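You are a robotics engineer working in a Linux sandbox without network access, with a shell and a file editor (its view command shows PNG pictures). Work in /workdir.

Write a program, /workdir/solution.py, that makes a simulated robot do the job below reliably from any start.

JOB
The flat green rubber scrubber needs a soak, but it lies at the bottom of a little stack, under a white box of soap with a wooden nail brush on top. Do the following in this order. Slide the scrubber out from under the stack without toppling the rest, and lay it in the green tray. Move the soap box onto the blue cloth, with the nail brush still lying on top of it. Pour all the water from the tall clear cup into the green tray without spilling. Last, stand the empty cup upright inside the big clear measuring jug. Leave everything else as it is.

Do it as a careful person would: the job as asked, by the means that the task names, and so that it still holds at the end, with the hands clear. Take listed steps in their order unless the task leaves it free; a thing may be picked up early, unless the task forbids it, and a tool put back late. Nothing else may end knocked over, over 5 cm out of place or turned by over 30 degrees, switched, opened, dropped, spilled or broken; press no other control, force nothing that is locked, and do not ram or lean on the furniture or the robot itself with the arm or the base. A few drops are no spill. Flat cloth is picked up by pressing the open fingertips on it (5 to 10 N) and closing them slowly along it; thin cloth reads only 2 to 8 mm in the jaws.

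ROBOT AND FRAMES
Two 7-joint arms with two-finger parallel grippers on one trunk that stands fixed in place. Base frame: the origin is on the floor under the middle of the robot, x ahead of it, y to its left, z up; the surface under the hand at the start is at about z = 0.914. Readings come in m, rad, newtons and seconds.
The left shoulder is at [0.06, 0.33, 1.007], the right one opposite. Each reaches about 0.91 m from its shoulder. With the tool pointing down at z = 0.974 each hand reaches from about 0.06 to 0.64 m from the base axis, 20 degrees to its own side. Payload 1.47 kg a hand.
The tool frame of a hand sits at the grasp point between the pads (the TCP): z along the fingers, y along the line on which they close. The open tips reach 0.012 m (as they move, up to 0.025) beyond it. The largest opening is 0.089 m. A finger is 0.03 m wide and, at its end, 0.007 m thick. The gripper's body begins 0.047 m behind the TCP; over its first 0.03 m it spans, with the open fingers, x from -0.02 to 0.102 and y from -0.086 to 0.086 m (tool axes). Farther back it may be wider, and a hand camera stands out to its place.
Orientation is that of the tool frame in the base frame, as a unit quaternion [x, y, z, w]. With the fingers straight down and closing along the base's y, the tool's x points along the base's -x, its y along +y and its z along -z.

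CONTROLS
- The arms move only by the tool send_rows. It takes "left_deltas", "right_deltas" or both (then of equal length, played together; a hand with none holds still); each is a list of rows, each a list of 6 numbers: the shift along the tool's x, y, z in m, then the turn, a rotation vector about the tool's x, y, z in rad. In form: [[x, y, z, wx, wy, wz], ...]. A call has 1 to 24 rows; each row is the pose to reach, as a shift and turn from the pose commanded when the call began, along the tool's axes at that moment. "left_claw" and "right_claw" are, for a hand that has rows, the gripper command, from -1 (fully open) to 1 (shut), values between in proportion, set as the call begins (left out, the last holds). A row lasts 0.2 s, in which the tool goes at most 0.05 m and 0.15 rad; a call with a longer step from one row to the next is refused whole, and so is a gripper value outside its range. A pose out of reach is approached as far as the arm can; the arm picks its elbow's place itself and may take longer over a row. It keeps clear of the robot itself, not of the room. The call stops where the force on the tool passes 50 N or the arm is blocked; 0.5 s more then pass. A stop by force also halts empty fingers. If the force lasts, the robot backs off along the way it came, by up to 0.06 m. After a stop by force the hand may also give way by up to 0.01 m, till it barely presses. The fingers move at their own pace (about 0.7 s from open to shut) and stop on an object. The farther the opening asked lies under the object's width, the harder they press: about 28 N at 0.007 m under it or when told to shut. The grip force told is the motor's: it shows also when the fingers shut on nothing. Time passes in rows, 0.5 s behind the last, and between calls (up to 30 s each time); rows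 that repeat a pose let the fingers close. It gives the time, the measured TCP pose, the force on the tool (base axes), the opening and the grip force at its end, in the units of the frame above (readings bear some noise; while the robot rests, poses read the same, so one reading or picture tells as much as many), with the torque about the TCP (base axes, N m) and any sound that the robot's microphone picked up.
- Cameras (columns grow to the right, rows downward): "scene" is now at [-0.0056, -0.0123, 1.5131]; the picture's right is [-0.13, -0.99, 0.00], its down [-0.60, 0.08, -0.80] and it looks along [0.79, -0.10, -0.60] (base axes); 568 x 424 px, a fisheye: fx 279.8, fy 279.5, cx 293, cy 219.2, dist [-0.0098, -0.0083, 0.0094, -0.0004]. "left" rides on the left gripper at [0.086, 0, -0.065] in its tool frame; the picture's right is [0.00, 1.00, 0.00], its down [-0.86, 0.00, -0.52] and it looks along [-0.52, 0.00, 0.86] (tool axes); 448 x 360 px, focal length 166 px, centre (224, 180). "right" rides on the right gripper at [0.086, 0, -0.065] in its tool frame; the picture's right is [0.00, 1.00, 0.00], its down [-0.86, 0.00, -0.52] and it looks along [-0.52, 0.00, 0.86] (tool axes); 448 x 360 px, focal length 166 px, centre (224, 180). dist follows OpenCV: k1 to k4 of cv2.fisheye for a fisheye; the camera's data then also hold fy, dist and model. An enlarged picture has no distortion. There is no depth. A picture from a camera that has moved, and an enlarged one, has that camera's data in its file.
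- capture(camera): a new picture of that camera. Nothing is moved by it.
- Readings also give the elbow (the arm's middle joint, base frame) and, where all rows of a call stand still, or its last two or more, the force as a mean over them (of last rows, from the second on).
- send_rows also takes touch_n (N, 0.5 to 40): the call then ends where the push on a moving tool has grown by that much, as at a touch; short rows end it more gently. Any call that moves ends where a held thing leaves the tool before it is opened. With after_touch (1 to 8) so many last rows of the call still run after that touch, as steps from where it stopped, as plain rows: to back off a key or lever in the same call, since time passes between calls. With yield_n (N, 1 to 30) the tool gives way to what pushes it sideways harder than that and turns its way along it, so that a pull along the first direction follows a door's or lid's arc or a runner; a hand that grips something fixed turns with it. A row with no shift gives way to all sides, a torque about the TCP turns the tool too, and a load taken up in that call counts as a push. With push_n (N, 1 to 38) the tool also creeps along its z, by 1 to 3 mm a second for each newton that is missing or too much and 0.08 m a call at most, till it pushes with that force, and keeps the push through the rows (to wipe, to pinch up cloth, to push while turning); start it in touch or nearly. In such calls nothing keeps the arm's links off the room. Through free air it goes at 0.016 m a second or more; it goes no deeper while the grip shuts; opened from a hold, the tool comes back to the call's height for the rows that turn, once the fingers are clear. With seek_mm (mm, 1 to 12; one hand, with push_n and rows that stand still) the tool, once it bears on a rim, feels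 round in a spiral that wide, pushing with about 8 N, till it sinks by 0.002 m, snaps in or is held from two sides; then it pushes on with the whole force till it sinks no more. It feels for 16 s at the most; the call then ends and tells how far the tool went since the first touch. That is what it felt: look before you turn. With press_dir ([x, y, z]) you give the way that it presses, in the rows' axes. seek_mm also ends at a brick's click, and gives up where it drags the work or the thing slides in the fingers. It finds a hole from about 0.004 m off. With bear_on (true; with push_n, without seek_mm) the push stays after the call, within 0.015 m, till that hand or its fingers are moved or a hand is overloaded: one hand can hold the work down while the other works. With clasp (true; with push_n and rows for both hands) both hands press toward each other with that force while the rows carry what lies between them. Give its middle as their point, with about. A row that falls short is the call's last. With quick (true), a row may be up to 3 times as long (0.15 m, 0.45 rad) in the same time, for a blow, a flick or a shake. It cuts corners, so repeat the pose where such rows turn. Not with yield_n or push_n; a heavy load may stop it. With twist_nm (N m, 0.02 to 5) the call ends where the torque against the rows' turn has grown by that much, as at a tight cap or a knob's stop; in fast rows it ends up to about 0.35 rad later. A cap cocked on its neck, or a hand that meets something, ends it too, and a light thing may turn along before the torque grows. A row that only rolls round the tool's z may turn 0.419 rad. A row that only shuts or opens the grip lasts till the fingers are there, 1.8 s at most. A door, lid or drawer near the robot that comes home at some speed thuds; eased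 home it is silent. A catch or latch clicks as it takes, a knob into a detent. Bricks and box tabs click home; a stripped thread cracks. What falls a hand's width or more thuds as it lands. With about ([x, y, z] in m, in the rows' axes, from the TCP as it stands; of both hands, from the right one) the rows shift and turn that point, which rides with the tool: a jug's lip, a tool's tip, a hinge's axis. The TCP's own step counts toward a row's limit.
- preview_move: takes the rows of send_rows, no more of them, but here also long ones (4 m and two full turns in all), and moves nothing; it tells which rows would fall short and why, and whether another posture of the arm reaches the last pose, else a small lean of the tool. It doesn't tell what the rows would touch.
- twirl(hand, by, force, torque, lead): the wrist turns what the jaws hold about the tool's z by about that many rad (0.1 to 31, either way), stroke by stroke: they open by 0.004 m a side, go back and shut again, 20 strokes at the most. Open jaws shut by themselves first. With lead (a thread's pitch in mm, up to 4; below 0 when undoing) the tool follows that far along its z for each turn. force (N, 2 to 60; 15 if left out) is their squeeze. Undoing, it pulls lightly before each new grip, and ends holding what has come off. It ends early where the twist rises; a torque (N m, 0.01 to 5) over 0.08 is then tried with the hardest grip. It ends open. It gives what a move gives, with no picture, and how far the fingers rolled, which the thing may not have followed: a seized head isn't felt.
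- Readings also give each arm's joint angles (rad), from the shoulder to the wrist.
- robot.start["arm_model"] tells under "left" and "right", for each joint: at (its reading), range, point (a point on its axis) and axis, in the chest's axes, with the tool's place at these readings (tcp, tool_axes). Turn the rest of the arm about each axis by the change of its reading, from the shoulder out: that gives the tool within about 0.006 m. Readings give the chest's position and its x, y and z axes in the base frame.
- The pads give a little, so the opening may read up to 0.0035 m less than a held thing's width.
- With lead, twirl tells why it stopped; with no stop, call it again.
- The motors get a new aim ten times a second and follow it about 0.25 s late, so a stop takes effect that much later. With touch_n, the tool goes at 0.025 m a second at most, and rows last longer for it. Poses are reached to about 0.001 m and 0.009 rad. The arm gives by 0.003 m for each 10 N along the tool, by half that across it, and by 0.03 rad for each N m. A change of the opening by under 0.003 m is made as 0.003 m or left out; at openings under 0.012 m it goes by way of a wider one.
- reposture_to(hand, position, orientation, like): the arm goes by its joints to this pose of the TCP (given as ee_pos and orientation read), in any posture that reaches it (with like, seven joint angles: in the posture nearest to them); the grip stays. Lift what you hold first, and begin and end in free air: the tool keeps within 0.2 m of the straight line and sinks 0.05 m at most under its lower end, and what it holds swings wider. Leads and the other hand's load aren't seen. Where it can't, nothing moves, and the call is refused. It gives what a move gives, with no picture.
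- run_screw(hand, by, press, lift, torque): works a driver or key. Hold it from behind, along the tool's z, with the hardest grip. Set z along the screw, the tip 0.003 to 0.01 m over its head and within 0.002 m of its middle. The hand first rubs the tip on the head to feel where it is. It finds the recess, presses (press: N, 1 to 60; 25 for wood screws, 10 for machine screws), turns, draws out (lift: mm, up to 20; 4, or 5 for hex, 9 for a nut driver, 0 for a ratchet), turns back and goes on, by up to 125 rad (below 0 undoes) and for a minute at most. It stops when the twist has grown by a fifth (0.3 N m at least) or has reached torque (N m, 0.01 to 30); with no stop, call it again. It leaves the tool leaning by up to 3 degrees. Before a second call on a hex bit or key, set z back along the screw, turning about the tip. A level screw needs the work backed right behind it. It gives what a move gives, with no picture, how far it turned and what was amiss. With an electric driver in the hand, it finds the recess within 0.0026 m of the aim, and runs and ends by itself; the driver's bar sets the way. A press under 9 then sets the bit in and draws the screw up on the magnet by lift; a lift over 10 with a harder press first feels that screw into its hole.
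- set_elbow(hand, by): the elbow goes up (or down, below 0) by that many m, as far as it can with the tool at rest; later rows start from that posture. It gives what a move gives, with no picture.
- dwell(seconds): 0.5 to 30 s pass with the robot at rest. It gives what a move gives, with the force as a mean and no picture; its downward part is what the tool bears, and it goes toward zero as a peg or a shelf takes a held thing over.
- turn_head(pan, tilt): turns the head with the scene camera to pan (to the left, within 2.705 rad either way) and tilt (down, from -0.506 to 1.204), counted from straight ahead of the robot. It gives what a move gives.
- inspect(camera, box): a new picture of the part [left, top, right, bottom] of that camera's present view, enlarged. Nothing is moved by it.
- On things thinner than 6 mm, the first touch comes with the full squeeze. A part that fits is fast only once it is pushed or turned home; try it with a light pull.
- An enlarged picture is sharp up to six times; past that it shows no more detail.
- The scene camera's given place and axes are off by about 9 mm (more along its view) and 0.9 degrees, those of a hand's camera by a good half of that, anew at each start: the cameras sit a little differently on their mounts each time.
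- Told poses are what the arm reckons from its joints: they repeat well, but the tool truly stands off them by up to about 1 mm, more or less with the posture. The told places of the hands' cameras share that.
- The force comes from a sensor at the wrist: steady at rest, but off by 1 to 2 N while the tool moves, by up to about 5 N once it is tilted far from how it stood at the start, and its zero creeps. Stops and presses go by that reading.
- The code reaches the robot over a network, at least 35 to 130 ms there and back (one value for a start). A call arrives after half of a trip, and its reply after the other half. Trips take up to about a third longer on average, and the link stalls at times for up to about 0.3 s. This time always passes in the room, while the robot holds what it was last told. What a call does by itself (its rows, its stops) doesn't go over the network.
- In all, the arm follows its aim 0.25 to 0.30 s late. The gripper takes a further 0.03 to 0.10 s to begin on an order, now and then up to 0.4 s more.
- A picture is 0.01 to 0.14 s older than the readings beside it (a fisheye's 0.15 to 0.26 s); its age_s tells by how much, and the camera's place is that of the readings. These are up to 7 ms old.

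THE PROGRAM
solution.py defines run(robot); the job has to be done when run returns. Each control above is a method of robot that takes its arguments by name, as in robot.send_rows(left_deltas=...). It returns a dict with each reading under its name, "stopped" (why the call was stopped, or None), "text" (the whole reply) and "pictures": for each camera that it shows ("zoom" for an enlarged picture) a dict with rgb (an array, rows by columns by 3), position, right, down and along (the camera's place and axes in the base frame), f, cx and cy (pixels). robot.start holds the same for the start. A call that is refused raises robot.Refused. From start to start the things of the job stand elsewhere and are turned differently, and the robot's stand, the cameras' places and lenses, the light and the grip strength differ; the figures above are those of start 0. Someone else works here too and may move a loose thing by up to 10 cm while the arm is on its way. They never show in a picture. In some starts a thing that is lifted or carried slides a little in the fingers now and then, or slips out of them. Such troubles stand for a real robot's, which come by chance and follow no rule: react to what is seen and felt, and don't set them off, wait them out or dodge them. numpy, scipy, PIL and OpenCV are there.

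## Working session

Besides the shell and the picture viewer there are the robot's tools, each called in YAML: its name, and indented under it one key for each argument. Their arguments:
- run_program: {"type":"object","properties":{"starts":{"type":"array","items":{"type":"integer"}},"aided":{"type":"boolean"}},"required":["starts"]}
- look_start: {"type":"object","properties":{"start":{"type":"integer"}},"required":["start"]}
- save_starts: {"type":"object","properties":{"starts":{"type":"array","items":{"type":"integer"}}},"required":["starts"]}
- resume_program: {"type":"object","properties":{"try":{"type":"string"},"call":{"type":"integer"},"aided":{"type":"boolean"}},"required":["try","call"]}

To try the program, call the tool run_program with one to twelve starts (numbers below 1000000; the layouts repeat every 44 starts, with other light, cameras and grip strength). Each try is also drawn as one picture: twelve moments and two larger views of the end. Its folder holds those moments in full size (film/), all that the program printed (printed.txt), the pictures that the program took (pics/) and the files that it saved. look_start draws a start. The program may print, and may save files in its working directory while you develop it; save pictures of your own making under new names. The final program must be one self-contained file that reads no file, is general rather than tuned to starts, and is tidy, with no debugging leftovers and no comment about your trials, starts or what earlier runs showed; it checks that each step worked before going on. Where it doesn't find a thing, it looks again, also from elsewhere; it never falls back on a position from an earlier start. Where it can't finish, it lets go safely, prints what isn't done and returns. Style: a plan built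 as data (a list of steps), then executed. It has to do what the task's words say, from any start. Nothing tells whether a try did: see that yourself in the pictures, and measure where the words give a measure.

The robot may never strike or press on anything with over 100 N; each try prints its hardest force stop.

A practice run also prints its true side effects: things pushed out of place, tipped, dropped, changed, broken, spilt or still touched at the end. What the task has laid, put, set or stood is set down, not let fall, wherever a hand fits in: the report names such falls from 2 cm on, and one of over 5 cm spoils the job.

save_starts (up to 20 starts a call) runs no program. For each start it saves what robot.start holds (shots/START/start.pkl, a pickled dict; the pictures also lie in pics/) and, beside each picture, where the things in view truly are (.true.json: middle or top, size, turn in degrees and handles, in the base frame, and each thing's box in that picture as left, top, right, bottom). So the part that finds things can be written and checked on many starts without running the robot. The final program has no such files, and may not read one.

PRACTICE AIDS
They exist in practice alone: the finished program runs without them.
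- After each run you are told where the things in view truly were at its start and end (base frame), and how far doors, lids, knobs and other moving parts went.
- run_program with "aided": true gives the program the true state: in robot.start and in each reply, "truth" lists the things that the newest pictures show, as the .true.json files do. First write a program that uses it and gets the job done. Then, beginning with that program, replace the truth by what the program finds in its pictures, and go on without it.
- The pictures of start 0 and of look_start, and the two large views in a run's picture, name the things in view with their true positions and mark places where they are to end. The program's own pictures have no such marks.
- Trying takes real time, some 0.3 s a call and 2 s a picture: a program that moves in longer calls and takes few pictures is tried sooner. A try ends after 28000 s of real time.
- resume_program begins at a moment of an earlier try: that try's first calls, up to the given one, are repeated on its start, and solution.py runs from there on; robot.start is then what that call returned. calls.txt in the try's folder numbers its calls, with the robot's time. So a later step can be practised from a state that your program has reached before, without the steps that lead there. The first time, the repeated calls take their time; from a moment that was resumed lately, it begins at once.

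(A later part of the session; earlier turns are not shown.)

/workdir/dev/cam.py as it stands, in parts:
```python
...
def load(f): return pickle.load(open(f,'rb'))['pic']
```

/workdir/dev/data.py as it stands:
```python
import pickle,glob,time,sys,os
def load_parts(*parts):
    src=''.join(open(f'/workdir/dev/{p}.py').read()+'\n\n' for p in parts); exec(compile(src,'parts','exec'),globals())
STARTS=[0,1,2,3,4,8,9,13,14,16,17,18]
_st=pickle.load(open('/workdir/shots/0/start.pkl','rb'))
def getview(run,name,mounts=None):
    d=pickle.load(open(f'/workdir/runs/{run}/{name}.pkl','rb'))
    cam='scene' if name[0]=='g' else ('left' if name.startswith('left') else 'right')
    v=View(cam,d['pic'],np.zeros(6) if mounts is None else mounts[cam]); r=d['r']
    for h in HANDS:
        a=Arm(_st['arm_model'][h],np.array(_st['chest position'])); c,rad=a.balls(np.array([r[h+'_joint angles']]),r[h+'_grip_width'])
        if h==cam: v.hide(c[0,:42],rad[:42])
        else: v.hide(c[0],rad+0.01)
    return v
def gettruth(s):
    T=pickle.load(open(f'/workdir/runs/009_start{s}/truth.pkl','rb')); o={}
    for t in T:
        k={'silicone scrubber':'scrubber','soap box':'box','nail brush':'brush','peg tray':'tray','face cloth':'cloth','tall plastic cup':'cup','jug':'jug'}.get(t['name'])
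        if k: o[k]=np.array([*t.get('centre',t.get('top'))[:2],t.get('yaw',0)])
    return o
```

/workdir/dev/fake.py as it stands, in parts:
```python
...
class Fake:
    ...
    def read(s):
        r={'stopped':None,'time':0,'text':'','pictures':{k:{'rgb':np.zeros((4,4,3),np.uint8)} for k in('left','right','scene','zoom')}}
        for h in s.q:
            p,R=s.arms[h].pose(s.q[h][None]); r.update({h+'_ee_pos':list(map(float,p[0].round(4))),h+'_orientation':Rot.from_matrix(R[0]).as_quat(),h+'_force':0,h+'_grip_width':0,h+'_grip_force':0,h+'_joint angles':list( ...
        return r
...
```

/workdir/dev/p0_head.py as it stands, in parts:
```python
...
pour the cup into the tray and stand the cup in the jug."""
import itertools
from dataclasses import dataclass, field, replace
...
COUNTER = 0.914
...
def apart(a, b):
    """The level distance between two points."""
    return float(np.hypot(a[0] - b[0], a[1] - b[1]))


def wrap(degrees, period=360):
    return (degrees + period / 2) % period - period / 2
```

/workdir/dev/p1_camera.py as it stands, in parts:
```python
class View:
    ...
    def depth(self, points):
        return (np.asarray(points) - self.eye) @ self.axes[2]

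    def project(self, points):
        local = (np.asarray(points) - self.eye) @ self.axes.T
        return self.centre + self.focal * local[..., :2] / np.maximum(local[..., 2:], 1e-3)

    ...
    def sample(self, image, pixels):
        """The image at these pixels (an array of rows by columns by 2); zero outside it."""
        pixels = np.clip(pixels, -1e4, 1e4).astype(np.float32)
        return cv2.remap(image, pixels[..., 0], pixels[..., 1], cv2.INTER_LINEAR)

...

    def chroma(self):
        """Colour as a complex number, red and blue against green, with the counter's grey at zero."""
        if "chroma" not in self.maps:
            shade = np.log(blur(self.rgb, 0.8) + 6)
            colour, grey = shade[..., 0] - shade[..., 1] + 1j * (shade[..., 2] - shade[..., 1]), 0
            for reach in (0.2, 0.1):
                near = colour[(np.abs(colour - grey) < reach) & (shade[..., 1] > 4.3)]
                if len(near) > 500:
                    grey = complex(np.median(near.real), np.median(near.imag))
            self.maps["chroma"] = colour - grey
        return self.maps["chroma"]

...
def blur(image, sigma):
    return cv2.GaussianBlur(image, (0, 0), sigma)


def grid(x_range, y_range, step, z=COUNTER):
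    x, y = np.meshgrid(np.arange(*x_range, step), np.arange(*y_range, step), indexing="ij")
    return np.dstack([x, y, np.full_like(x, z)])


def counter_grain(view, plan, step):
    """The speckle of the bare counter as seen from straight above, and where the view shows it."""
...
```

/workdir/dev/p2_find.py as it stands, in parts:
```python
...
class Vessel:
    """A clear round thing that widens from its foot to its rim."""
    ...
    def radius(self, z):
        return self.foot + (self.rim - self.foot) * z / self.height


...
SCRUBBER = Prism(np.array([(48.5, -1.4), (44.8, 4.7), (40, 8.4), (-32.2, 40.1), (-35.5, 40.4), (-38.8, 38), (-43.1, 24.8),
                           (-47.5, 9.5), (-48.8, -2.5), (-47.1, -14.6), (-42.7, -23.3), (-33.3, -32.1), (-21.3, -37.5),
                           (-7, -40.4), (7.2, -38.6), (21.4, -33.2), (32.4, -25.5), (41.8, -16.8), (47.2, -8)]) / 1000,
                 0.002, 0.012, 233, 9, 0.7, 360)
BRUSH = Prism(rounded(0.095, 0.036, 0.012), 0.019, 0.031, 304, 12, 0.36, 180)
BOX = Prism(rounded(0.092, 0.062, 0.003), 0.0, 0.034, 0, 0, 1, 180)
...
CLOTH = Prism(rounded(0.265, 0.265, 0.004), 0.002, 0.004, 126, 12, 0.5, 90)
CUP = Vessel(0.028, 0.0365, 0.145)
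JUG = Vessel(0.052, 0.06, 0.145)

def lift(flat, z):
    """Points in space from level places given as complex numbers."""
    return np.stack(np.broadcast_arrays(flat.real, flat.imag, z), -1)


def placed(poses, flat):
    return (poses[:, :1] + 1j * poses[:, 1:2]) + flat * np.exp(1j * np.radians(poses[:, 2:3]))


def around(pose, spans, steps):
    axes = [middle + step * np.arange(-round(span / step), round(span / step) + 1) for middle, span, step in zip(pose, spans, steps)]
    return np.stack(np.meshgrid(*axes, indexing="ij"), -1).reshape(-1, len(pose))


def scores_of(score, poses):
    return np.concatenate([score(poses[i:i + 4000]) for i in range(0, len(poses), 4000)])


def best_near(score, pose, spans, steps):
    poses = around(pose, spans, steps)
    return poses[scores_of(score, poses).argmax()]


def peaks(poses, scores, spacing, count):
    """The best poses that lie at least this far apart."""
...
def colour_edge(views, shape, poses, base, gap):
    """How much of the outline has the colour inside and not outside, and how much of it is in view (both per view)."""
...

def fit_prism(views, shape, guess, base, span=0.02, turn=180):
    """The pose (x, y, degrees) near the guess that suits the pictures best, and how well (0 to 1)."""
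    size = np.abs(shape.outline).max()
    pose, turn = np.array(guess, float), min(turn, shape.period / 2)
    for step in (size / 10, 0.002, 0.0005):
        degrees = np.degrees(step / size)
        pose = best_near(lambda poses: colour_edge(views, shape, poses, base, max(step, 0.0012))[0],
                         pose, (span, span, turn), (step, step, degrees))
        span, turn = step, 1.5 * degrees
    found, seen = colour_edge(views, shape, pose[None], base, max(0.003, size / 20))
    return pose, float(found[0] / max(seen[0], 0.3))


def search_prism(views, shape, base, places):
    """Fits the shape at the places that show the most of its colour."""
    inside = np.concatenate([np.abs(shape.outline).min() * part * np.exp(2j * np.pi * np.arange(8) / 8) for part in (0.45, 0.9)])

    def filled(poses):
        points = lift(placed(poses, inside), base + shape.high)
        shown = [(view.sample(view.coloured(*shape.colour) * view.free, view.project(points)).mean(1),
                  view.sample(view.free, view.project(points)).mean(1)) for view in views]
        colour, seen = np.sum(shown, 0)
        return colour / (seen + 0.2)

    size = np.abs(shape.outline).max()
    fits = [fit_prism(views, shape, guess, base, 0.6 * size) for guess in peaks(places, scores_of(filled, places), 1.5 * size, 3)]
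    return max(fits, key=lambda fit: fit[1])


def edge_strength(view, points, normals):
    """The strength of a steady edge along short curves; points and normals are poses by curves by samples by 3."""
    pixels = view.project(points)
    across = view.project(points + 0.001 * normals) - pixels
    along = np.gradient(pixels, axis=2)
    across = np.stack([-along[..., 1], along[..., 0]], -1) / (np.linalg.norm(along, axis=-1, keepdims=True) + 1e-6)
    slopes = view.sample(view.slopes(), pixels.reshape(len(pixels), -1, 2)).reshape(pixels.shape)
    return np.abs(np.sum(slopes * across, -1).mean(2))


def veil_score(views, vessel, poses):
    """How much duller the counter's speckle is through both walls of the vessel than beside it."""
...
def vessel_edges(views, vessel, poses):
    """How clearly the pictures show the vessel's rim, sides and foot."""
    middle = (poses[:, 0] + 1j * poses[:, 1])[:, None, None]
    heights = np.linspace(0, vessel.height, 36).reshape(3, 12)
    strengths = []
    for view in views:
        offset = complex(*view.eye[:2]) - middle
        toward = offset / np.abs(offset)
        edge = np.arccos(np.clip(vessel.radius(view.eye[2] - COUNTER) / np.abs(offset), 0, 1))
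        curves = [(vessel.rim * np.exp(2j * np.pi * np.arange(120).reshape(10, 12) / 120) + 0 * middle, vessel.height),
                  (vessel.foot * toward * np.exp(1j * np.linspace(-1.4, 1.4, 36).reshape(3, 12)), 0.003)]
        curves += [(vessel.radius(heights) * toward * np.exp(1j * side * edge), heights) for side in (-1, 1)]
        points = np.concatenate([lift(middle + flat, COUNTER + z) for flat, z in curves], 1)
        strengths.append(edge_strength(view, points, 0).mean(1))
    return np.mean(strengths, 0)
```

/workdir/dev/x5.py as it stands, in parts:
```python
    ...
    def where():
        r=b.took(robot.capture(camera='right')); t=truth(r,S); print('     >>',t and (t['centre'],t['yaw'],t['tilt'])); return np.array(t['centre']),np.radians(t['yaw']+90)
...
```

View /workdir/tmp/m1.png

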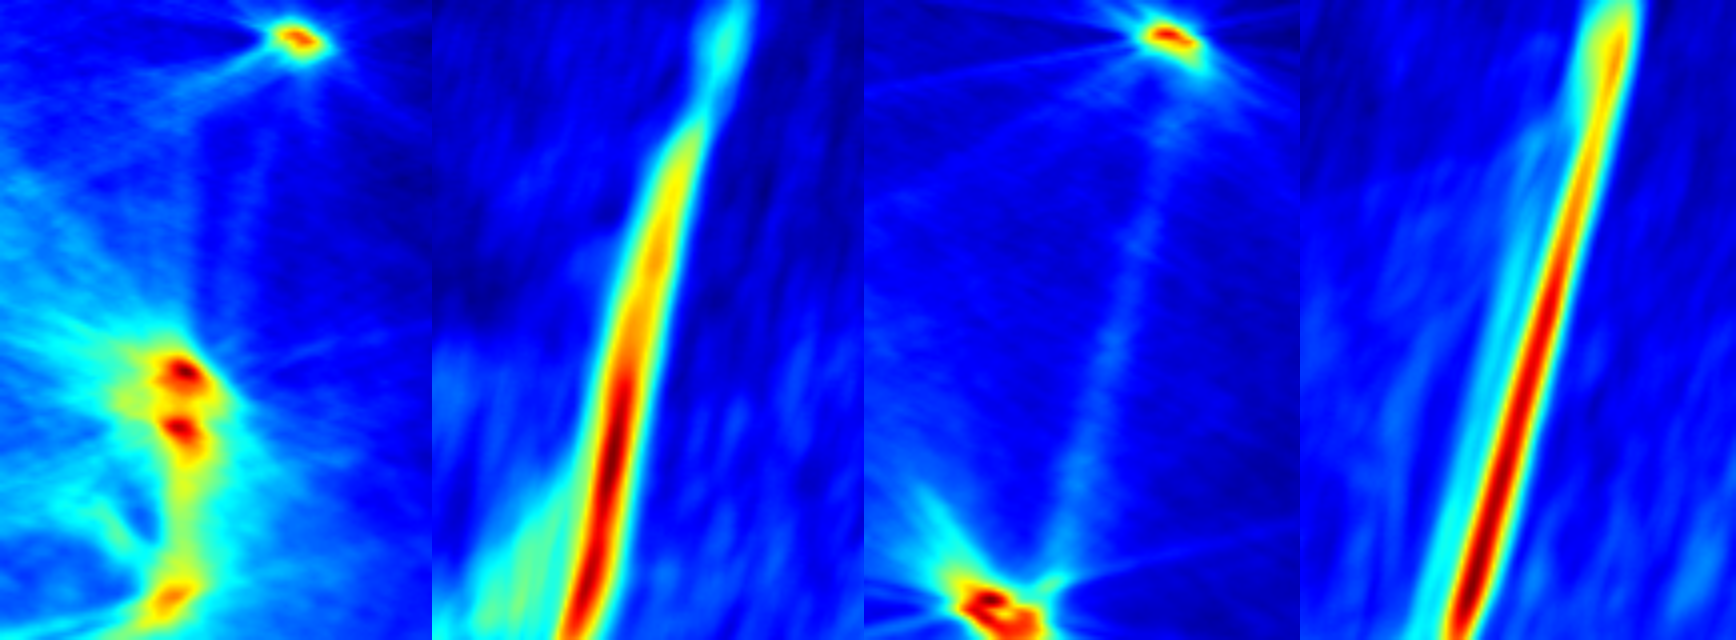

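```bash
cd /workdir; python3 - <<'E'
s=open('dev/p2_find.py').read()
s=s.replace('Vessel(0.028, 0.0365, 0.145)','Vessel(0.027, 0.0364, 0.145)').replace('Vessel(0.052, 0.06, 0.145)','Vessel(0.05, 0.0597, 0.145)')
s=s.replace('''def edge_strength(view, points, normals):
    """The strength of a steady edge along short curves; points and normals are poses by curves by samples by 3."""
    pixels = view.project(points)
    across = view.project(points + 0.001 * normals) - pixels
''','''def edge_strength(view, points):
    """The strength of a steady edge along short curves; points are poses by curves by samples by 3."""
    pixels = view.project(points)
''').replace('edge_strength(view, points, 0)','edge_strength(view, points)')
s+='''def fit_vessel(views, vessel, guess, span=0.018):
    """The place near the guess that suits the pictures best, its veil and the clearness of its edges."""
    def score(poses):
        return vessel_edges(views, vessel, poses) + 0.3 * veil_score(views, vessel, poses)

    place = best_near(score, guess[:2], (span, span), (0.0012, 0.0012))
    place = best_near(score, place, (0.0012, 0.0012), (0.0004, 0.0004))
    return place, float(veil_score(views, vessel, place[None])[0]), float(vessel_edges(views, vessel, place[None])[0])


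'''
open('dev/p2_find.py','w').write(s)
E
cat > dev/c7.py <<'E'
exec(open('/workdir/dev/data.py').read()); load_parts('p0_head','p1_camera','p2_find','arm')
M=pickle.load(open('/workdir/tmp/mounts.pkl','rb'))
def f(r,t): return '(%+.1f %+.1f) v%.2f e%.2f'%(*((r[0]-t[:2])*1000),r[1],r[2]) if apart(r[0],t)<0.03 else '(%.2f %.2f) v%.2f e%.2f'%(*r[0],r[1],r[2])
def seeing(V,p): return [v for v in V if v.sample(v.free,v.project(lift(np.array([[complex(*p[:2])]*3]),COUNTER+np.array([0,0.07,0.14])))).mean()>0.6]
for k,ve,h in(('cup',CUP,'left'),('jug',JUG,'right')):
  for s in STARTS:
    T=gettruth(s); G=lambda ns:[getview(f'009_start{s}',n,M[s]) for n in ns.split()]
    V=G('gz0 gz1 gz2'); t=time.time()
    pl=grid((0.28,0.72),(-0.75,0.75),0.007,0).reshape(-1,3)
    sc=scores_of(lambda P:veil_score(V,ve,P),pl); pk=peaks(pl,sc,0.08,3)
    R=[fit_vessel(seeing(V,p) or V,ve,p) for p in pk]
    print(k,s,' | '.join(f(r,T[k]) for r in R),'%.1fs'%(time.time()-t),' || ',' | '.join(f(fit_vessel(G(h+n),ve,T[k][:2]+0.005),T[k]) for n in ('0z','3z','4z')))
E
python3 dev/c7.py
```

```text
cup 0 (+0.2 +0.6) v0.55 e0.79 | (0.71 0.72) v0.29 e0.44 | (0.60 -0.13) v0.29 e0.44 1.1s  ||  (-0.6 +0.6) v0.33 e0.90 | (+0.2 +0.2) v0.50 e0.85 | (-12.2 +15.8) v0.00 e0.74
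cup 1 (-1.4 -1.2) v0.55 e0.82 | (0.60 -0.08) v0.39 e0.53 | (0.69 -0.39) v0.28 e0.46 1.0s  ||  (-0.6 +0.6) v0.08 e1.09 | (+0.2 -0.6) v0.00 e0.69 | (-13.0 +10.6) v0.00 e0.58
cup 2 (+1.0 +1.4) v0.47 e0.72 | (0.63 -0.08) v0.31 e0.53 | (0.26 0.10) v0.25 e0.38 0.9s  ||  (-1.4 +0.2) v0.15 e0.93 | (-0.6 -0.2) v0.40 e0.72 | (-13.0 +4.2) v0.00 e0.60
cup 3 (-1.2 -1.8) v0.59 e0.69 | (0.60 -0.14) v0.34 e0.45 | (0.68 0.69) v0.29 e0.29 1.2s  ||  (+0.2 -0.6) v0.03 e0.64 | (+0.2 -1.0) v0.00 e0.76 | (-4.2 +19.8) v0.00 e0.71
cup 4 (+1.2 -1.0) v0.61 e0.78 | (0.64 -0.13) v0.34 e0.47 | (0.28 0.07) v0.21 e0.38 1.0s  ||  (+0.2 -1.0) v0.00 e0.95 | (+0.6 -0.2) v0.47 e0.79 | (-13.0 +13.0) v0.00 e0.68
cup 8 (-0.4 +1.4) v0.67 e0.84 | (0.47 -0.45) v0.19 e0.57 | (0.70 0.67) v0.23 e0.38 0.9s  ||  (+0.2 -0.2) v0.00 e1.09 | (-0.2 +1.4) v0.31 e0.68 | (+1.0 +0.2) v0.00 e0.70
cup 9 (-1.2 +0.0) v0.59 e0.89 | (0.71 0.67) v0.29 e0.43 | (0.60 -0.18) v0.26 e0.43 0.9s  ||  (+0.2 -0.6) v0.00 e0.98 | (-1.0 -1.0) v0.30 e0.79 | (-0.2 -1.4) v0.00 e0.69
cup 13 (-2.2 -3.0) v0.60 e0.78 | (0.66 0.72) v0.25 e0.59 | (0.55 -0.12) v0.25 e0.43 0.9s  ||  (-1.0 -1.4) v0.22 e0.72 | (-1.4 -1.8) v0.21 e0.73 | (-13.0 -3.8) v0.00 e0.60
cup 14 (0.44 -0.47) v0.46 e0.49 | (+1.2 +1.0) v0.35 e1.25 | (0.64 -0.07) v0.24 e0.58 0.9s  ||  (+0.6 -1.0) v0.50 e0.89 | (+1.0 -0.6) v0.42 e0.74 | (+1.0 -0.6) v0.00 e0.58
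cup 16 (+1.2 +2.4) v0.48 e0.97 | (0.69 -0.39) v0.28 e0.49 | (0.59 -0.08) v0.34 e0.52 1.0s  ||  (-0.2 +0.2) v0.13 e0.86 | (+1.0 -1.0) v0.13 e0.75 | (-8.2 +16.6) v0.00 e0.58
cup 17 (+0.4 -0.6) v0.57 e0.87 | (0.70 0.72) v0.20 e0.36 | (0.60 -0.13) v0.31 e0.43 1.0s  ||  (+0.2 -0.6) v0.44 e0.85 | (+0.2 -1.0) v0.55 e0.80 | (-11.8 -0.2) v0.00 e0.66
cup 18 (+0.8 +0.6) v0.47 e1.05 | (0.53 -0.33) v0.22 e0.74 | (0.64 -0.13) v0.39 e0.46 0.9s  ||  (+0.2 -0.6) v0.26 e0.94 | (-2.2 -0.6) v0.44 e0.69 | (-14.2 +2.6) v0.00 e0.63
jug 0 (-1.0 +1.4) v0.47 e1.09 | (0.53 0.44) v0.23 e0.45 | (0.70 0.75) v0.18 e0.24 0.9s  ||  (-0.2 +0.2) v0.49 e1.24 | (-1.0 -0.6) v0.25 e1.03 | (-0.2 +0.2) v0.00 e0.59
jug 1 (0.40 0.35) v0.31 e0.49 | (0.60 -0.12) v0.23 e0.39 | (0.72 -0.42) v0.25 e0.35 0.9s  ||  (-14.2 -14.2) v0.00 e0.00 | (-14.2 -14.2) v0.00 e0.00 | (-14.2 -14.2) v0.00 e0.00
jug 2 (+2.4 -1.6) v0.69 e0.89 | (0.29 0.12) v0.37 e0.26 | (0.63 -0.11) v0.13 e0.50 0.9s  ||  (+0.2 +1.4) v0.57 e1.02 | (+1.4 -1.0) v0.56 e0.88 | (-0.2 +0.2) v0.00 e0.70
jug 3 (+1.6 -2.2) v0.66 e1.40 | (0.38 0.15) v0.34 e0.27 | (0.60 -0.15) v0.26 e0.40 1.0s  ||  (-1.0 -0.6) v0.00 e0.72 | (-1.4 -1.0) v0.44 e1.04 | (-1.0 -3.8) v0.00 e0.52
jug 4 (+1.2 -1.6) v0.54 e1.20 | (0.29 0.08) v0.31 e0.33 | (0.47 0.39) v0.27 e0.49 0.9s  ||  (-1.0 +0.2) v0.00 e1.18 | (-1.4 +0.2) v0.57 e1.19 | (-2.2 -2.2) v0.00 e0.54
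jug 8 (+0.2 +0.4) v0.38 e0.89 | (0.43 0.26) v0.33 e0.54 | (0.70 0.70) v0.16 e0.27 0.9s  ||  (+0.6 +0.2) v0.54 e0.98 | (+0.2 +0.2) v0.37 e0.93 | (+0.6 -0.2) v0.00 e0.62
jug 9 (-1.2 +1.0) v0.50 e0.97 | (0.44 0.27) v0.30 e0.44 | (0.70 0.69) v0.16 e0.29 0.9s  ||  (-0.6 +0.6) v0.33 e0.83 | (-1.0 -0.6) v0.00 e0.88 | (-1.0 -0.2) v0.00 e0.76
jug 13 (-1.8 +0.4) v0.58 e1.26 | (0.54 -0.15) v0.09 e0.44 | (0.43 0.46) v0.31 e0.48 0.9s  ||  (-1.0 +0.2) v0.00 e1.01 | (-2.2 -0.2) v0.24 e1.04 | (-1.0 -0.2) v0.00 e0.60
jug 14 (+2.2 -2.0) v0.49 e0.81 | (0.28 0.12) v0.36 e0.34 | (0.30 0.36) v0.29 e0.49 0.9s  ||  (-0.2 +0.2) v0.40 e1.03 | (-1.0 -0.6) v0.36 e0.82 | (-0.2 -0.2) v0.00 e0.91
jug 16 (+1.6 -1.8) v0.67 e1.00 | (0.43 0.54) v0.30 e0.55 | (0.26 0.12) v0.40 e0.32 0.9s  ||  (-0.6 +0.2) v0.47 e1.16 | (-0.6 -0.6) v0.19 e0.88 | (-1.0 -1.8) v0.00 e0.63
jug 17 (+0.8 -1.0) v0.63 e1.27 | (0.52 0.49) v0.30 e0.42 | (0.58 -0.15) v0.14 e0.41 0.9s  ||  (-0.6 +0.6) v0.00 e1.34 | (-1.0 +0.2) v0.26 e1.30 | (-0.6 -0.2) v0.00 e0.66
jug 18 (+1.6 -1.0) v0.41 e1.38 | (0.29 0.08) v0.31 e0.38 | (0.49 0.50) v0.31 e0.55 0.9s  ||  (-1.0 +0.2) v0.00 e0.71 | (-1.4 +0.2) v0.43 e0.92 | (-0.6 +0.2) v0.00 e0.69
```

```bash
cd /workdir; python3 - <<'E'
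s=open('dev/p1_camera.py').read()
s=s.replace('''
    def chroma(self):''','''
    def without(self, *solids):
        """The same view, but blind where these convex solids (given by their corners) stand in the way."""
        other = copy.copy(self)
        other.maps, other.free = {"chroma": self.chroma()}, self.free.copy()
        for corners in solids:
            if self.depth(corners).min() > 0.01:
                cv2.fillConvexPoly(other.free, cv2.convexHull(self.project(corners).round().astype(np.int32)), 0)
        return other

    def chroma(self):''',1)
open('dev/p1_camera.py','w').write(s)
s=open('dev/p0_head.py').read().replace('import itertools','import copy\nimport itertools'); open('dev/p0_head.py','w').write(s)
s=open('dev/p2_find.py').read()
s+='''def solid(shape, pose, base, grow=0.0):
    """The corners of a shape that stands at this pose."""
    outline = placed(np.array([pose]), shape.outline + grow * shape.normals)[0]
    return np.vstack([lift(outline, base - grow), lift(outline, base + shape.high + grow)])


def fit_box(views, guess, base, span=0.012, turn=12):
    """The pose of the soap box from the edges of its top and foot, and their clearness."""
    corners = 0.0305 * np.array([1, -1, -1, 1]) + 0.0455j * np.array([1, 1, -1, -1])
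    sides = np.linspace(corners, np.roll(corners, -1), 26).T[:, 1:-1].reshape(8, 12)
    outward = np.repeat([1j, -1, -1j, 1], 2)

    def score(poses):
        flat = placed(poses, sides.ravel()).reshape(-1, 8, 12)
        total = 0
        for view in views:
            normals = outward * np.exp(1j * np.radians(poses[:, 2:3]))
            facing = (normals.conj() * (complex(*view.eye[:2]) - flat.mean(2))).real > 0
            total += (edge_strength(view, lift(flat, base + BOX.high - 0.0005))
                      + facing * edge_strength(view, lift(flat, base + 0.0005))).mean(1)
        return total / len(views)

    pose = best_near(score, guess, (span, span, turn), (0.001, 0.001, 1.5))
    pose = best_near(score, pose, (0.001, 0.001, 1.5), (0.0005, 0.0005, 0.5))
    return pose, float(score(pose[None])[0])


def handle_bearing(views, jug):
    """The direction, in degrees, in which the handle stands off the jug."""
    strap = np.array([(0.072, 0.128), (0.082, 0.13), (0.092, 0.124), (0.098, 0.11), (0.097, 0.09), (0.093, 0.07)])
    poses = around([*jug[:2], 0], (0, 0, 180), (1, 1, 4))
    rings = np.exp(1j * np.radians(np.arange(0, 360, 15)))
    body = np.vstack([lift(complex(*jug[:2]) + (JUG.radius(z) + 0.003) * rings, COUNTER + z) for z in (0, JUG.height)])
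    total = 0
    for view in views:
        view = view.without(body)

        def veil(across):
            shown = view.sample(view.veil(), view.project(lift(placed(poses, strap[:, 0] + 1j * across), COUNTER + strap[:, 1])))
            return shown[..., 0].sum(1) / (shown[..., 1].sum(1) + 2)

        total += (veil(-0.005) + veil(0.005)) / 2 - np.maximum(veil(-0.024), veil(0.024))
        sides = placed(poses, np.linspace(0.066, 0.094, 12) + [[0.011j], [-0.011j]] and 0) if False else None
    return poses[total.argmax(), 2], total.max()


'''.replace("        sides = placed(poses, np.linspace(0.066, 0.094, 12) + [[0.011j], [-0.011j]] and 0) if False else None\n","")
open('dev/p2_find.py','w').write(s)
E
cat > dev/c8.py <<'E'
exec(open('/workdir/dev/data.py').read()); load_parts('p0_head','p1_camera','p2_find','arm')
np.set_printoptions(precision=1,suppress=True,linewidth=200)
M=pickle.load(open('/workdir/tmp/mounts.pkl','rb'))
def err(p,t,per=360,off=90): return np.r_[(p[:2]-t[:2])*1000,wrap(p[2]-t[2]-off,per)]
o=[]
for s in STARTS:
    T=gettruth(s); G=lambda ns:[getview(f'009_start{s}',n,M[s]) for n in ns.split()]; t=time.time(); print(s,end=' ')
    for names in('gz1','gz1 right2z'):
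        V=G(names); bp,q=fit_prism(V,BRUSH,[*T['box'][:2],0],0.961,0.01,10)
        W=[v.without(solid(BRUSH,bp,0.961,0.002)) for v in V]; xp,e=fit_box(W,bp+[0.004,-0.005,3],0.927)
        W=[v.without(solid(BOX,xp,0.927,0.002)) for v in W]; sp,sq=fit_prism(W,SCRUBBER,xp,COUNTER,0.025)
        print('box',err(xp,T['box'],180),'%.2f'%e,'scr',err(sp,T['scrubber']),'%.2f'%sq,end=' | ')
    for names in('gz2','gz2 right0z'):
        a,q=handle_bearing(G(names),T['jug']); print('%.0f %.2f'%(wrap(a-T['jug'][2]),q),end=' ; ')
    print('%.1fs'%(time.time()-t))
    if s in(0,8,16):
        v=V[1]; im=v.rgb[...,::-1].astype(np.uint8).copy()
        for P,c in((solid(BOX,xp,0.927),(0,0,255)),(solid(SCRUBBER,sp,COUNTER),(255,0,255)),(solid(BRUSH,bp,0.961)[96:],(255,255,0))):
            for u in v.project(P): cv2.circle(im,tuple(u.round().astype(int)),1,c,-1)
        o.append(cv2.resize(im,None,fx=1.3,fy=1.3))
cv2.imwrite('tmp/m1.png',np.hstack(o))
E
python3 dev/c8.py
```

```text
0 box [3.5 0.  0. ] 1.17 scr [ -4.7  -2.  -59.8] 0.56 | box [-2.   6.  -0.5] 0.84 scr [1.1 0.5 0. ] 0.95 | -50 0.09 ; 2 0.48 ; 3.9s
1 box [ 3.5 -0.5  0. ] 1.10 scr [ 1.7 -0.1  0.1] 0.97 | box [ 3.5 -0.5  1. ] 0.72 scr [0.7 0.9 1.1] 0.90 | -66 0.21 ; -66 0.21 ; 2.8s
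2 box [4. 0. 0.] 1.05 scr [2.2 0.9 0.1] 0.96 | box [-2.  0.  0.] 0.77 scr [1.1 1.3 1. ] 0.95 | 0 0.46 ; 0 1.02 ; 3.0s
3 box [ 3.5  4.  -1. ] 1.17 scr [ -3.2  -3.9 -50.9] 0.62 | box [0. 4. 0.] 0.78 scr [ 1.7 -0.5  0.1] 0.91 | 49 0.14 ; 1 0.42 ; 4.4s
4 box [ 3.5 -1.  -1. ] 1.13 scr [1.7 0.3 0.5] 0.97 | box [-1.   4.5 -0.5] 1.06 scr [0.7 0.5 0.7] 0.97 | -123 0.25 ; 1 0.43 ; 4.5s
8 box [ 4.  -0.7 -0.1] 0.93 scr [ 2.7  0.1 -0.7] 0.81 | box [-1.5  6.5  0. ] 0.77 scr [1.6 0.5 0.4] 0.98 | 1 0.36 ; 1 0.36 ; 2.7s
9 box [ 3.5 -1.  -1.3] 1.00 scr [2.2 0.3 0.6] 0.97 | box [-0.5 -1.5  0. ] 0.84 scr [ 1.1 -0.2  0. ] 0.97 | -2 0.33 ; -6 0.59 ; 2.6s
13 box [ 2.5 -1.5  0. ] 1.18 scr [ 1.7 -0.2  0. ] 0.97 | box [ 2.5 -1.5  0.5] 0.92 scr [ 0.7 -0.2 -0. ] 0.88 | -153 0.08 ; -5 0.30 ; 2.3s
14 box [ 3.5 -1.   0.1] 1.10 scr [ 2.7 -0.1  1.3] 0.97 | box [-2.  -1.5  0. ] 0.74 scr [ 1.1 -0.7 -0.5] 0.95 | 2 0.28 ; 2 0.21 ; 2.3s
16 box [ 3.5  0.  -0.5] 1.08 scr [2.2 0.9 0.7] 0.97 | box [-2.  0.  0.] 0.73 scr [1.1 0.4 0. ] 0.92 | 0 0.40 ; 0 0.85 ; 3.4s
17 box [ 3.   5.  -0.5] 1.19 scr [ -5.2  -1.9 -68.2] 0.72 | box [-2.5  5.   0. ] 0.81 scr [1.1 0.4 0.5] 0.94 | 25 0.14 ; -119 0.11 ; 2.3s
18 box [ 3.  -0.5 -0.5] 1.18 scr [ -5.2  -1.5 -62. ] 0.54 | box [-1.  -0.5 -0.5] 1.06 scr [0.7 0.9 0.1] 0.97 | -1 0.30 ; -1 0.76 ; 3.4s
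```

View /workdir/tmp/m1.png

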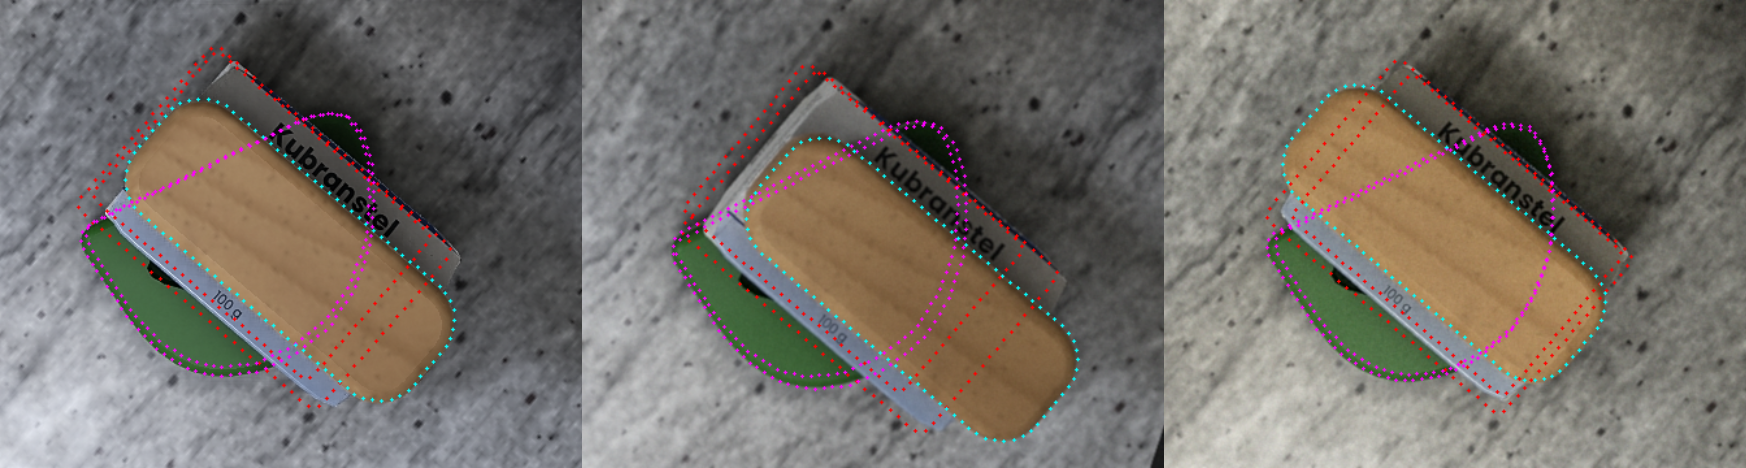

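```bash
cd /workdir; python3 - <<'E'
s=open('dev/p2_find.py').read()
a=s.index('def fit_box'); b=s.index('def handle_bearing'); open('dev/old_fit_box.txt','w').write(s[a:b]); s=s[:a]+s[b:]
a=s.index('def fit_prism'); b=s.index('def search_prism')
s=s[:a]+'''def fit_prism(views, shape, guess, base, span=0.02, turn=180):
    """The pose (x, y, degrees) near the guess that suits the pictures best, and how well (0 to 1)."""
    size = np.abs(shape.outline).max()

    def search(pose, span, turn, step):
        poses = around(pose, (span, span, turn), (step, step, np.degrees(step / size)))
        return poses, scores_of(lambda part: colour_edge(views, shape, part, base, max(step, 0.0012))[0], poses)

    poses, scores = search(guess, span, min(turn, shape.period / 2), size / 10)
    fits = []
    while len(fits) < 3 and scores.max() > -np.inf:
        pose = poses[scores.argmax()]
        scores[np.abs(wrap(poses[:, 2] - pose[2], shape.period)) < 20] = -np.inf
        for reach, step in ((size / 10, 0.002), (0.002, 0.0005)):
            near, near_scores = search(pose, reach, np.degrees(1.5 * reach / size), step)
            pose = near[near_scores.argmax()]
        fits.append(pose)
    found, seen = colour_edge(views, shape, np.array(fits), base, max(0.003, size / 20))
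    best = found.argmax()
    return fits[best], float(found[best] / max(seen[best], 0.3))


'''+s[b:]
s+='''FLOOR_PLAN = ((0.2, 0.95), (-0.85, 0.85), 0.002)


def bare_counter(views):
    """Where two views from different places agree on the speckle, so that nothing opaque lies there."""
    grains = [counter_grain(view, grid(*FLOOR_PLAN), FLOOR_PLAN[2]) for view in views]
    grains = [(np.tanh(grain / 0.04), bare) for grain, bare in grains]
    agreed = False
    for (a, (grain_a, bare_a)), (b, (grain_b, bare_b)) in itertools.combinations(zip(views, grains), 2):
        if np.linalg.norm(a.eye - b.eye) > 0.1:
            match = blur(grain_a * grain_b, 3) / np.sqrt(blur(grain_a ** 2, 3) * blur(grain_b ** 2, 3) + 1e-4)
            agreed = agreed | (match > 0.62) & bare_a & bare_b
    agreed = cv2.morphologyEx(agreed.astype(np.uint8), cv2.MORPH_OPEN, np.ones((5, 5)))
    return cv2.morphologyEx(agreed, cv2.MORPH_CLOSE, np.ones((9, 9)))


'''
open('dev/p2_find.py','w').write(s)
E
cat > dev/c9.py <<'E'
exec(open('/workdir/dev/data.py').read()); load_parts('p0_head','p1_camera','p2_find','arm')
M=pickle.load(open('/workdir/tmp/mounts.pkl','rb')); o=[]
for s in (0,1,3,14,16,18):
    V=[getview(f'009_start{s}',n,M[s]) for n in 'left0 left1 left2 right0 right1 right2 gz0 gz1 gz2'.split()]; t=time.time()
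    b=bare_counter(V); pl=grid(*FLOOR_PLAN); im=np.max([v.sample(v.rgb,v.project(pl)) for v in V[6:]],0)[...,::-1]; im[...,2]=np.where(b,im[...,2],255); o.append(im[::-1,::-1].astype(np.uint8)); print(time.time()-t)
cv2.imwrite('tmp/m1.png',np.vstack([np.hstack(o[i:i+2]) for i in (0,2,4)]))
E
python3 dev/c9.py; cat dev/t5.py
```

```text
1.217268943786621
1.18654465675354
1.193465232849121
1.290879249572754
1.2995061874389648
1.1783432960510254
exec(open('dev/base.py').read()); exec(open('dev/arm.py').read())
import itertools
def hb(p,R,w):
    b=hand_balls(w); b=np.vstack([b,[[0,0,-0.2,0.045],[0,0,-0.25,0.045]]]); return b[:,:3]@R.T+p,b[:,3]
def boxd(P,c,R,h):
    d=np.abs((P-c)@R)-h; return np.linalg.norm(np.maximum(d,0),axis=-1)+np.minimum(d.max(-1),0)
res=[]
for s,psi,pl,lean,yaw,Xf in itertools.product((0,0.005,0.01,0.015,0.02,0.025,0.03),(0,10,20),(30,40,50,60),(0,10,20),(-10,0,10),(-0.036,-0.032,-0.028)):
    Rb=rz(np.radians(-psi)); cb=np.array([s,0,0])
    RL=Rb@tool(-90,pl)
    # deepest grasp with lowest pad corner 2mm over the box foot
    tipc=np.array([0,{30:0.018,40:0.018,50:0.018,60:0.018}[pl],0.016+0.015*np.cos(np.radians(pl))+0.002])
    pL=cb+Rb@tipc-RL[:,2]*0.020
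    RR=rz(np.radians(yaw))@tool(0,90-lean,False)
    # front pad corner of the right finger at Xf
    cor=np.array([-0.015,0,0.018])
    mid=np.array([0,0.008,0]); 
    pR=-RR@cor; pR[2]=0.002+(RR@[0,0,-0.018])[2]+0.015*np.sin(np.radians(lean))
    pR[:2]+=np.array([Xf,-0.03])+(rz(np.radians(yaw))@[0,0.037,0])[:2]
    A,ra=hb(pL,RL,0.062); m=[]
    for w in (0.089,0.068):
        B,rb=hb(pR,RR,w)
        d=(np.linalg.norm(A[:,None]-B[None],axis=2)-ra[:,None]-rb[None]).min()
        db=min((boxd(B,cb+[0,0,0.03],Rb,[0.031,0.046,0.017])-rb).min(),(boxd(B,cb+[0,0,0.064],Rb,[0.018,0.0475,0.017])-rb).min())
        m.append((d,db))
    m=np.min(m,0)
    dl=(boxd(A,cb+[0,0,0.064],Rb,[0.018,0.0475,0.017])-ra).min()
    res.append((s,psi,pl,lean,yaw,Xf,*m,dl,(A[:,2]-ra)[20:].min(),(B[:,2]-rb)[20:].min()))
res=np.array(res); np.set_printoptions(precision=3,suppress=True,linewidth=150)
for s in np.unique(res[:,0]):
  for psi in (0,10,20):
    r=res[(res[:,0]==s)&(res[:,1]==psi)&(res[:,7]>0.002)]
    if len(r): print(r[np.argsort(-r[:,6])[:2]])
```

View /workdir/tmp/m1.png

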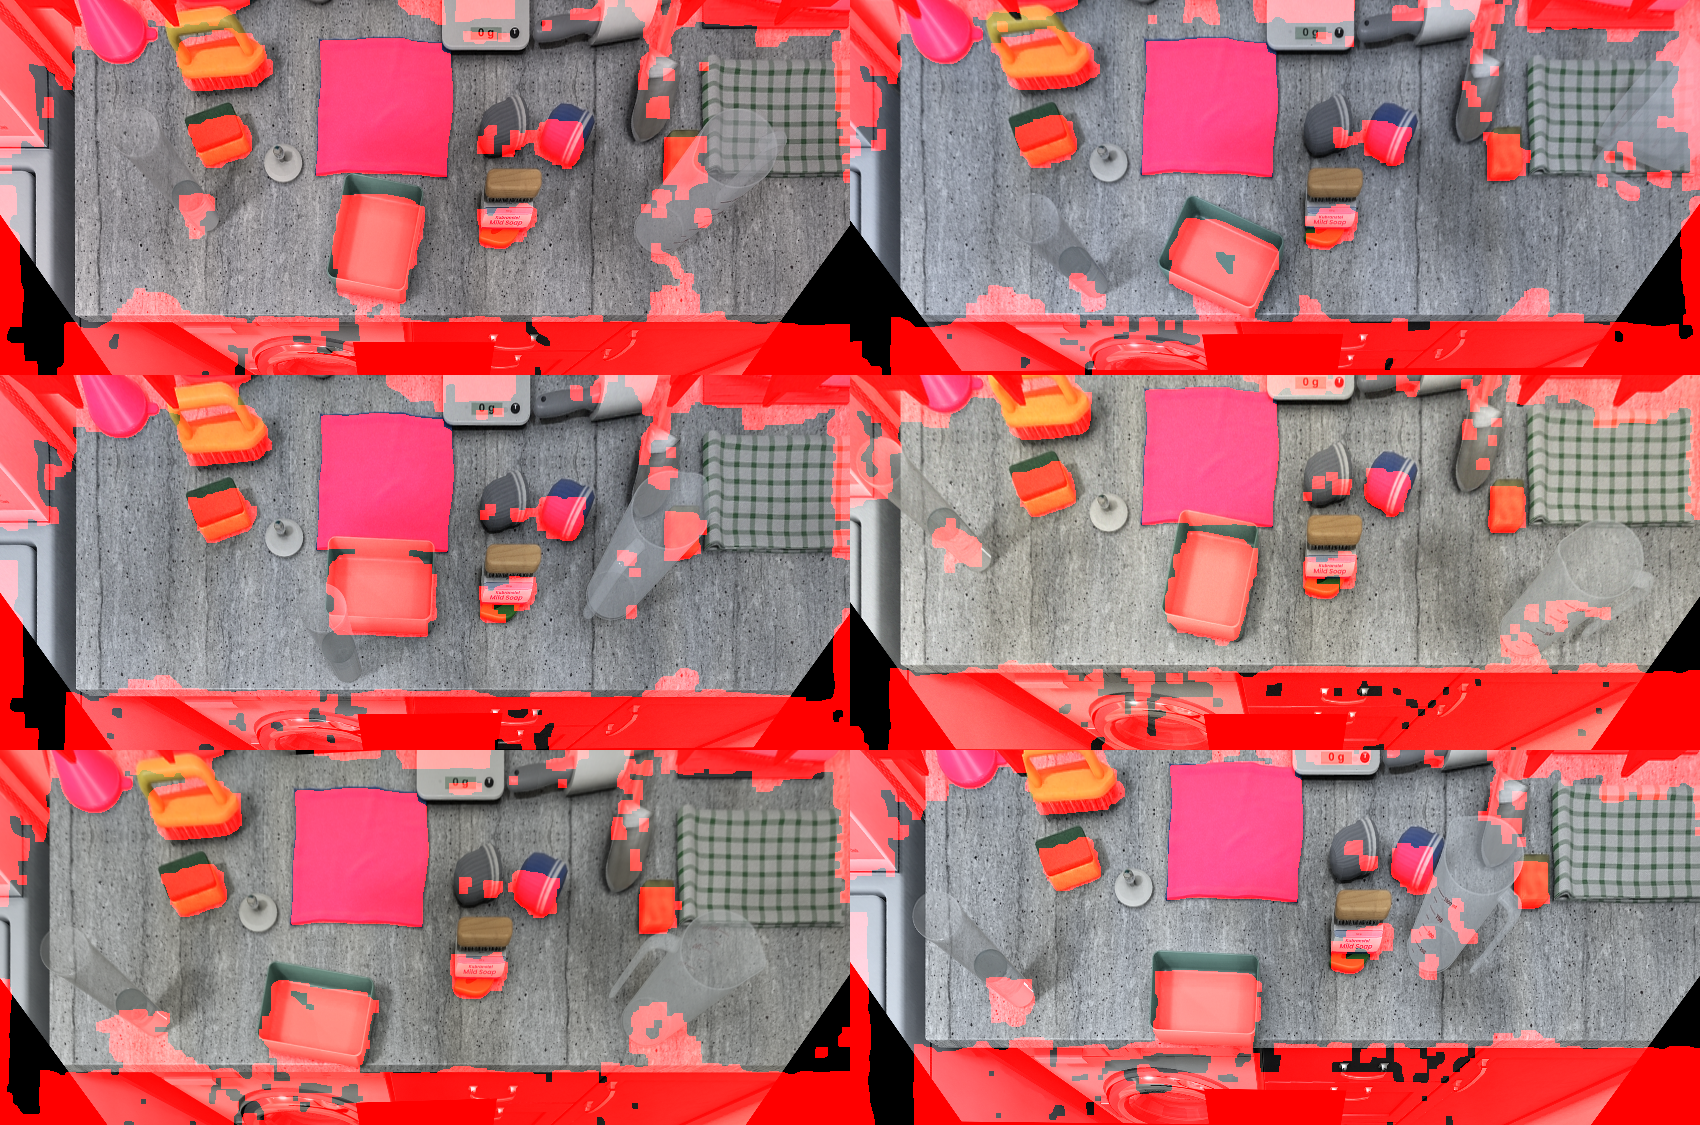

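```bash
cd /workdir; python3 - <<'E'
s=open('dev/p2_find.py').read()
a=s.index('def bare_counter')
s=s[:a]+'''def bare_counter(views):
    """Where views from different places agree on the speckle, so that nothing opaque lies there."""
    grains = [counter_grain(view, grid(*FLOOR_PLAN), FLOOR_PLAN[2]) for view in views]
    grains = [(np.tanh(grain / 0.03), bare) for grain, bare in grains]
    agreed, votes = 0, 0.2
    for (a, (grain_a, bare_a)), (b, (grain_b, bare_b)) in itertools.combinations(zip(views, grains), 2):
        if np.linalg.norm(a.eye - b.eye) > 0.1:
            match = blur(grain_a * grain_b, 4) / np.sqrt(blur(grain_a ** 2, 4) * blur(grain_b ** 2, 4) + 1e-4)
            agreed, votes = agreed + np.maximum(match, 0) ** 2 * (bare_a & bare_b), votes + (bare_a & bare_b)
    bare_counter.raw = np.sqrt(agreed / votes)
    bare = cv2.morphologyEx((agreed / votes > 0.17).astype(np.uint8), cv2.MORPH_OPEN, np.ones((7, 7)))
    return cv2.morphologyEx(bare, cv2.MORPH_CLOSE, np.ones((11, 11)))


'''
open('dev/p2_find.py','w').write(s)
E
python3 dev/c9.py
```

```text
1.6626267433166504
1.3061366081237793
1.2285282611846924
1.211134433746338
1.211256980895996
1.1926510334014893
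```

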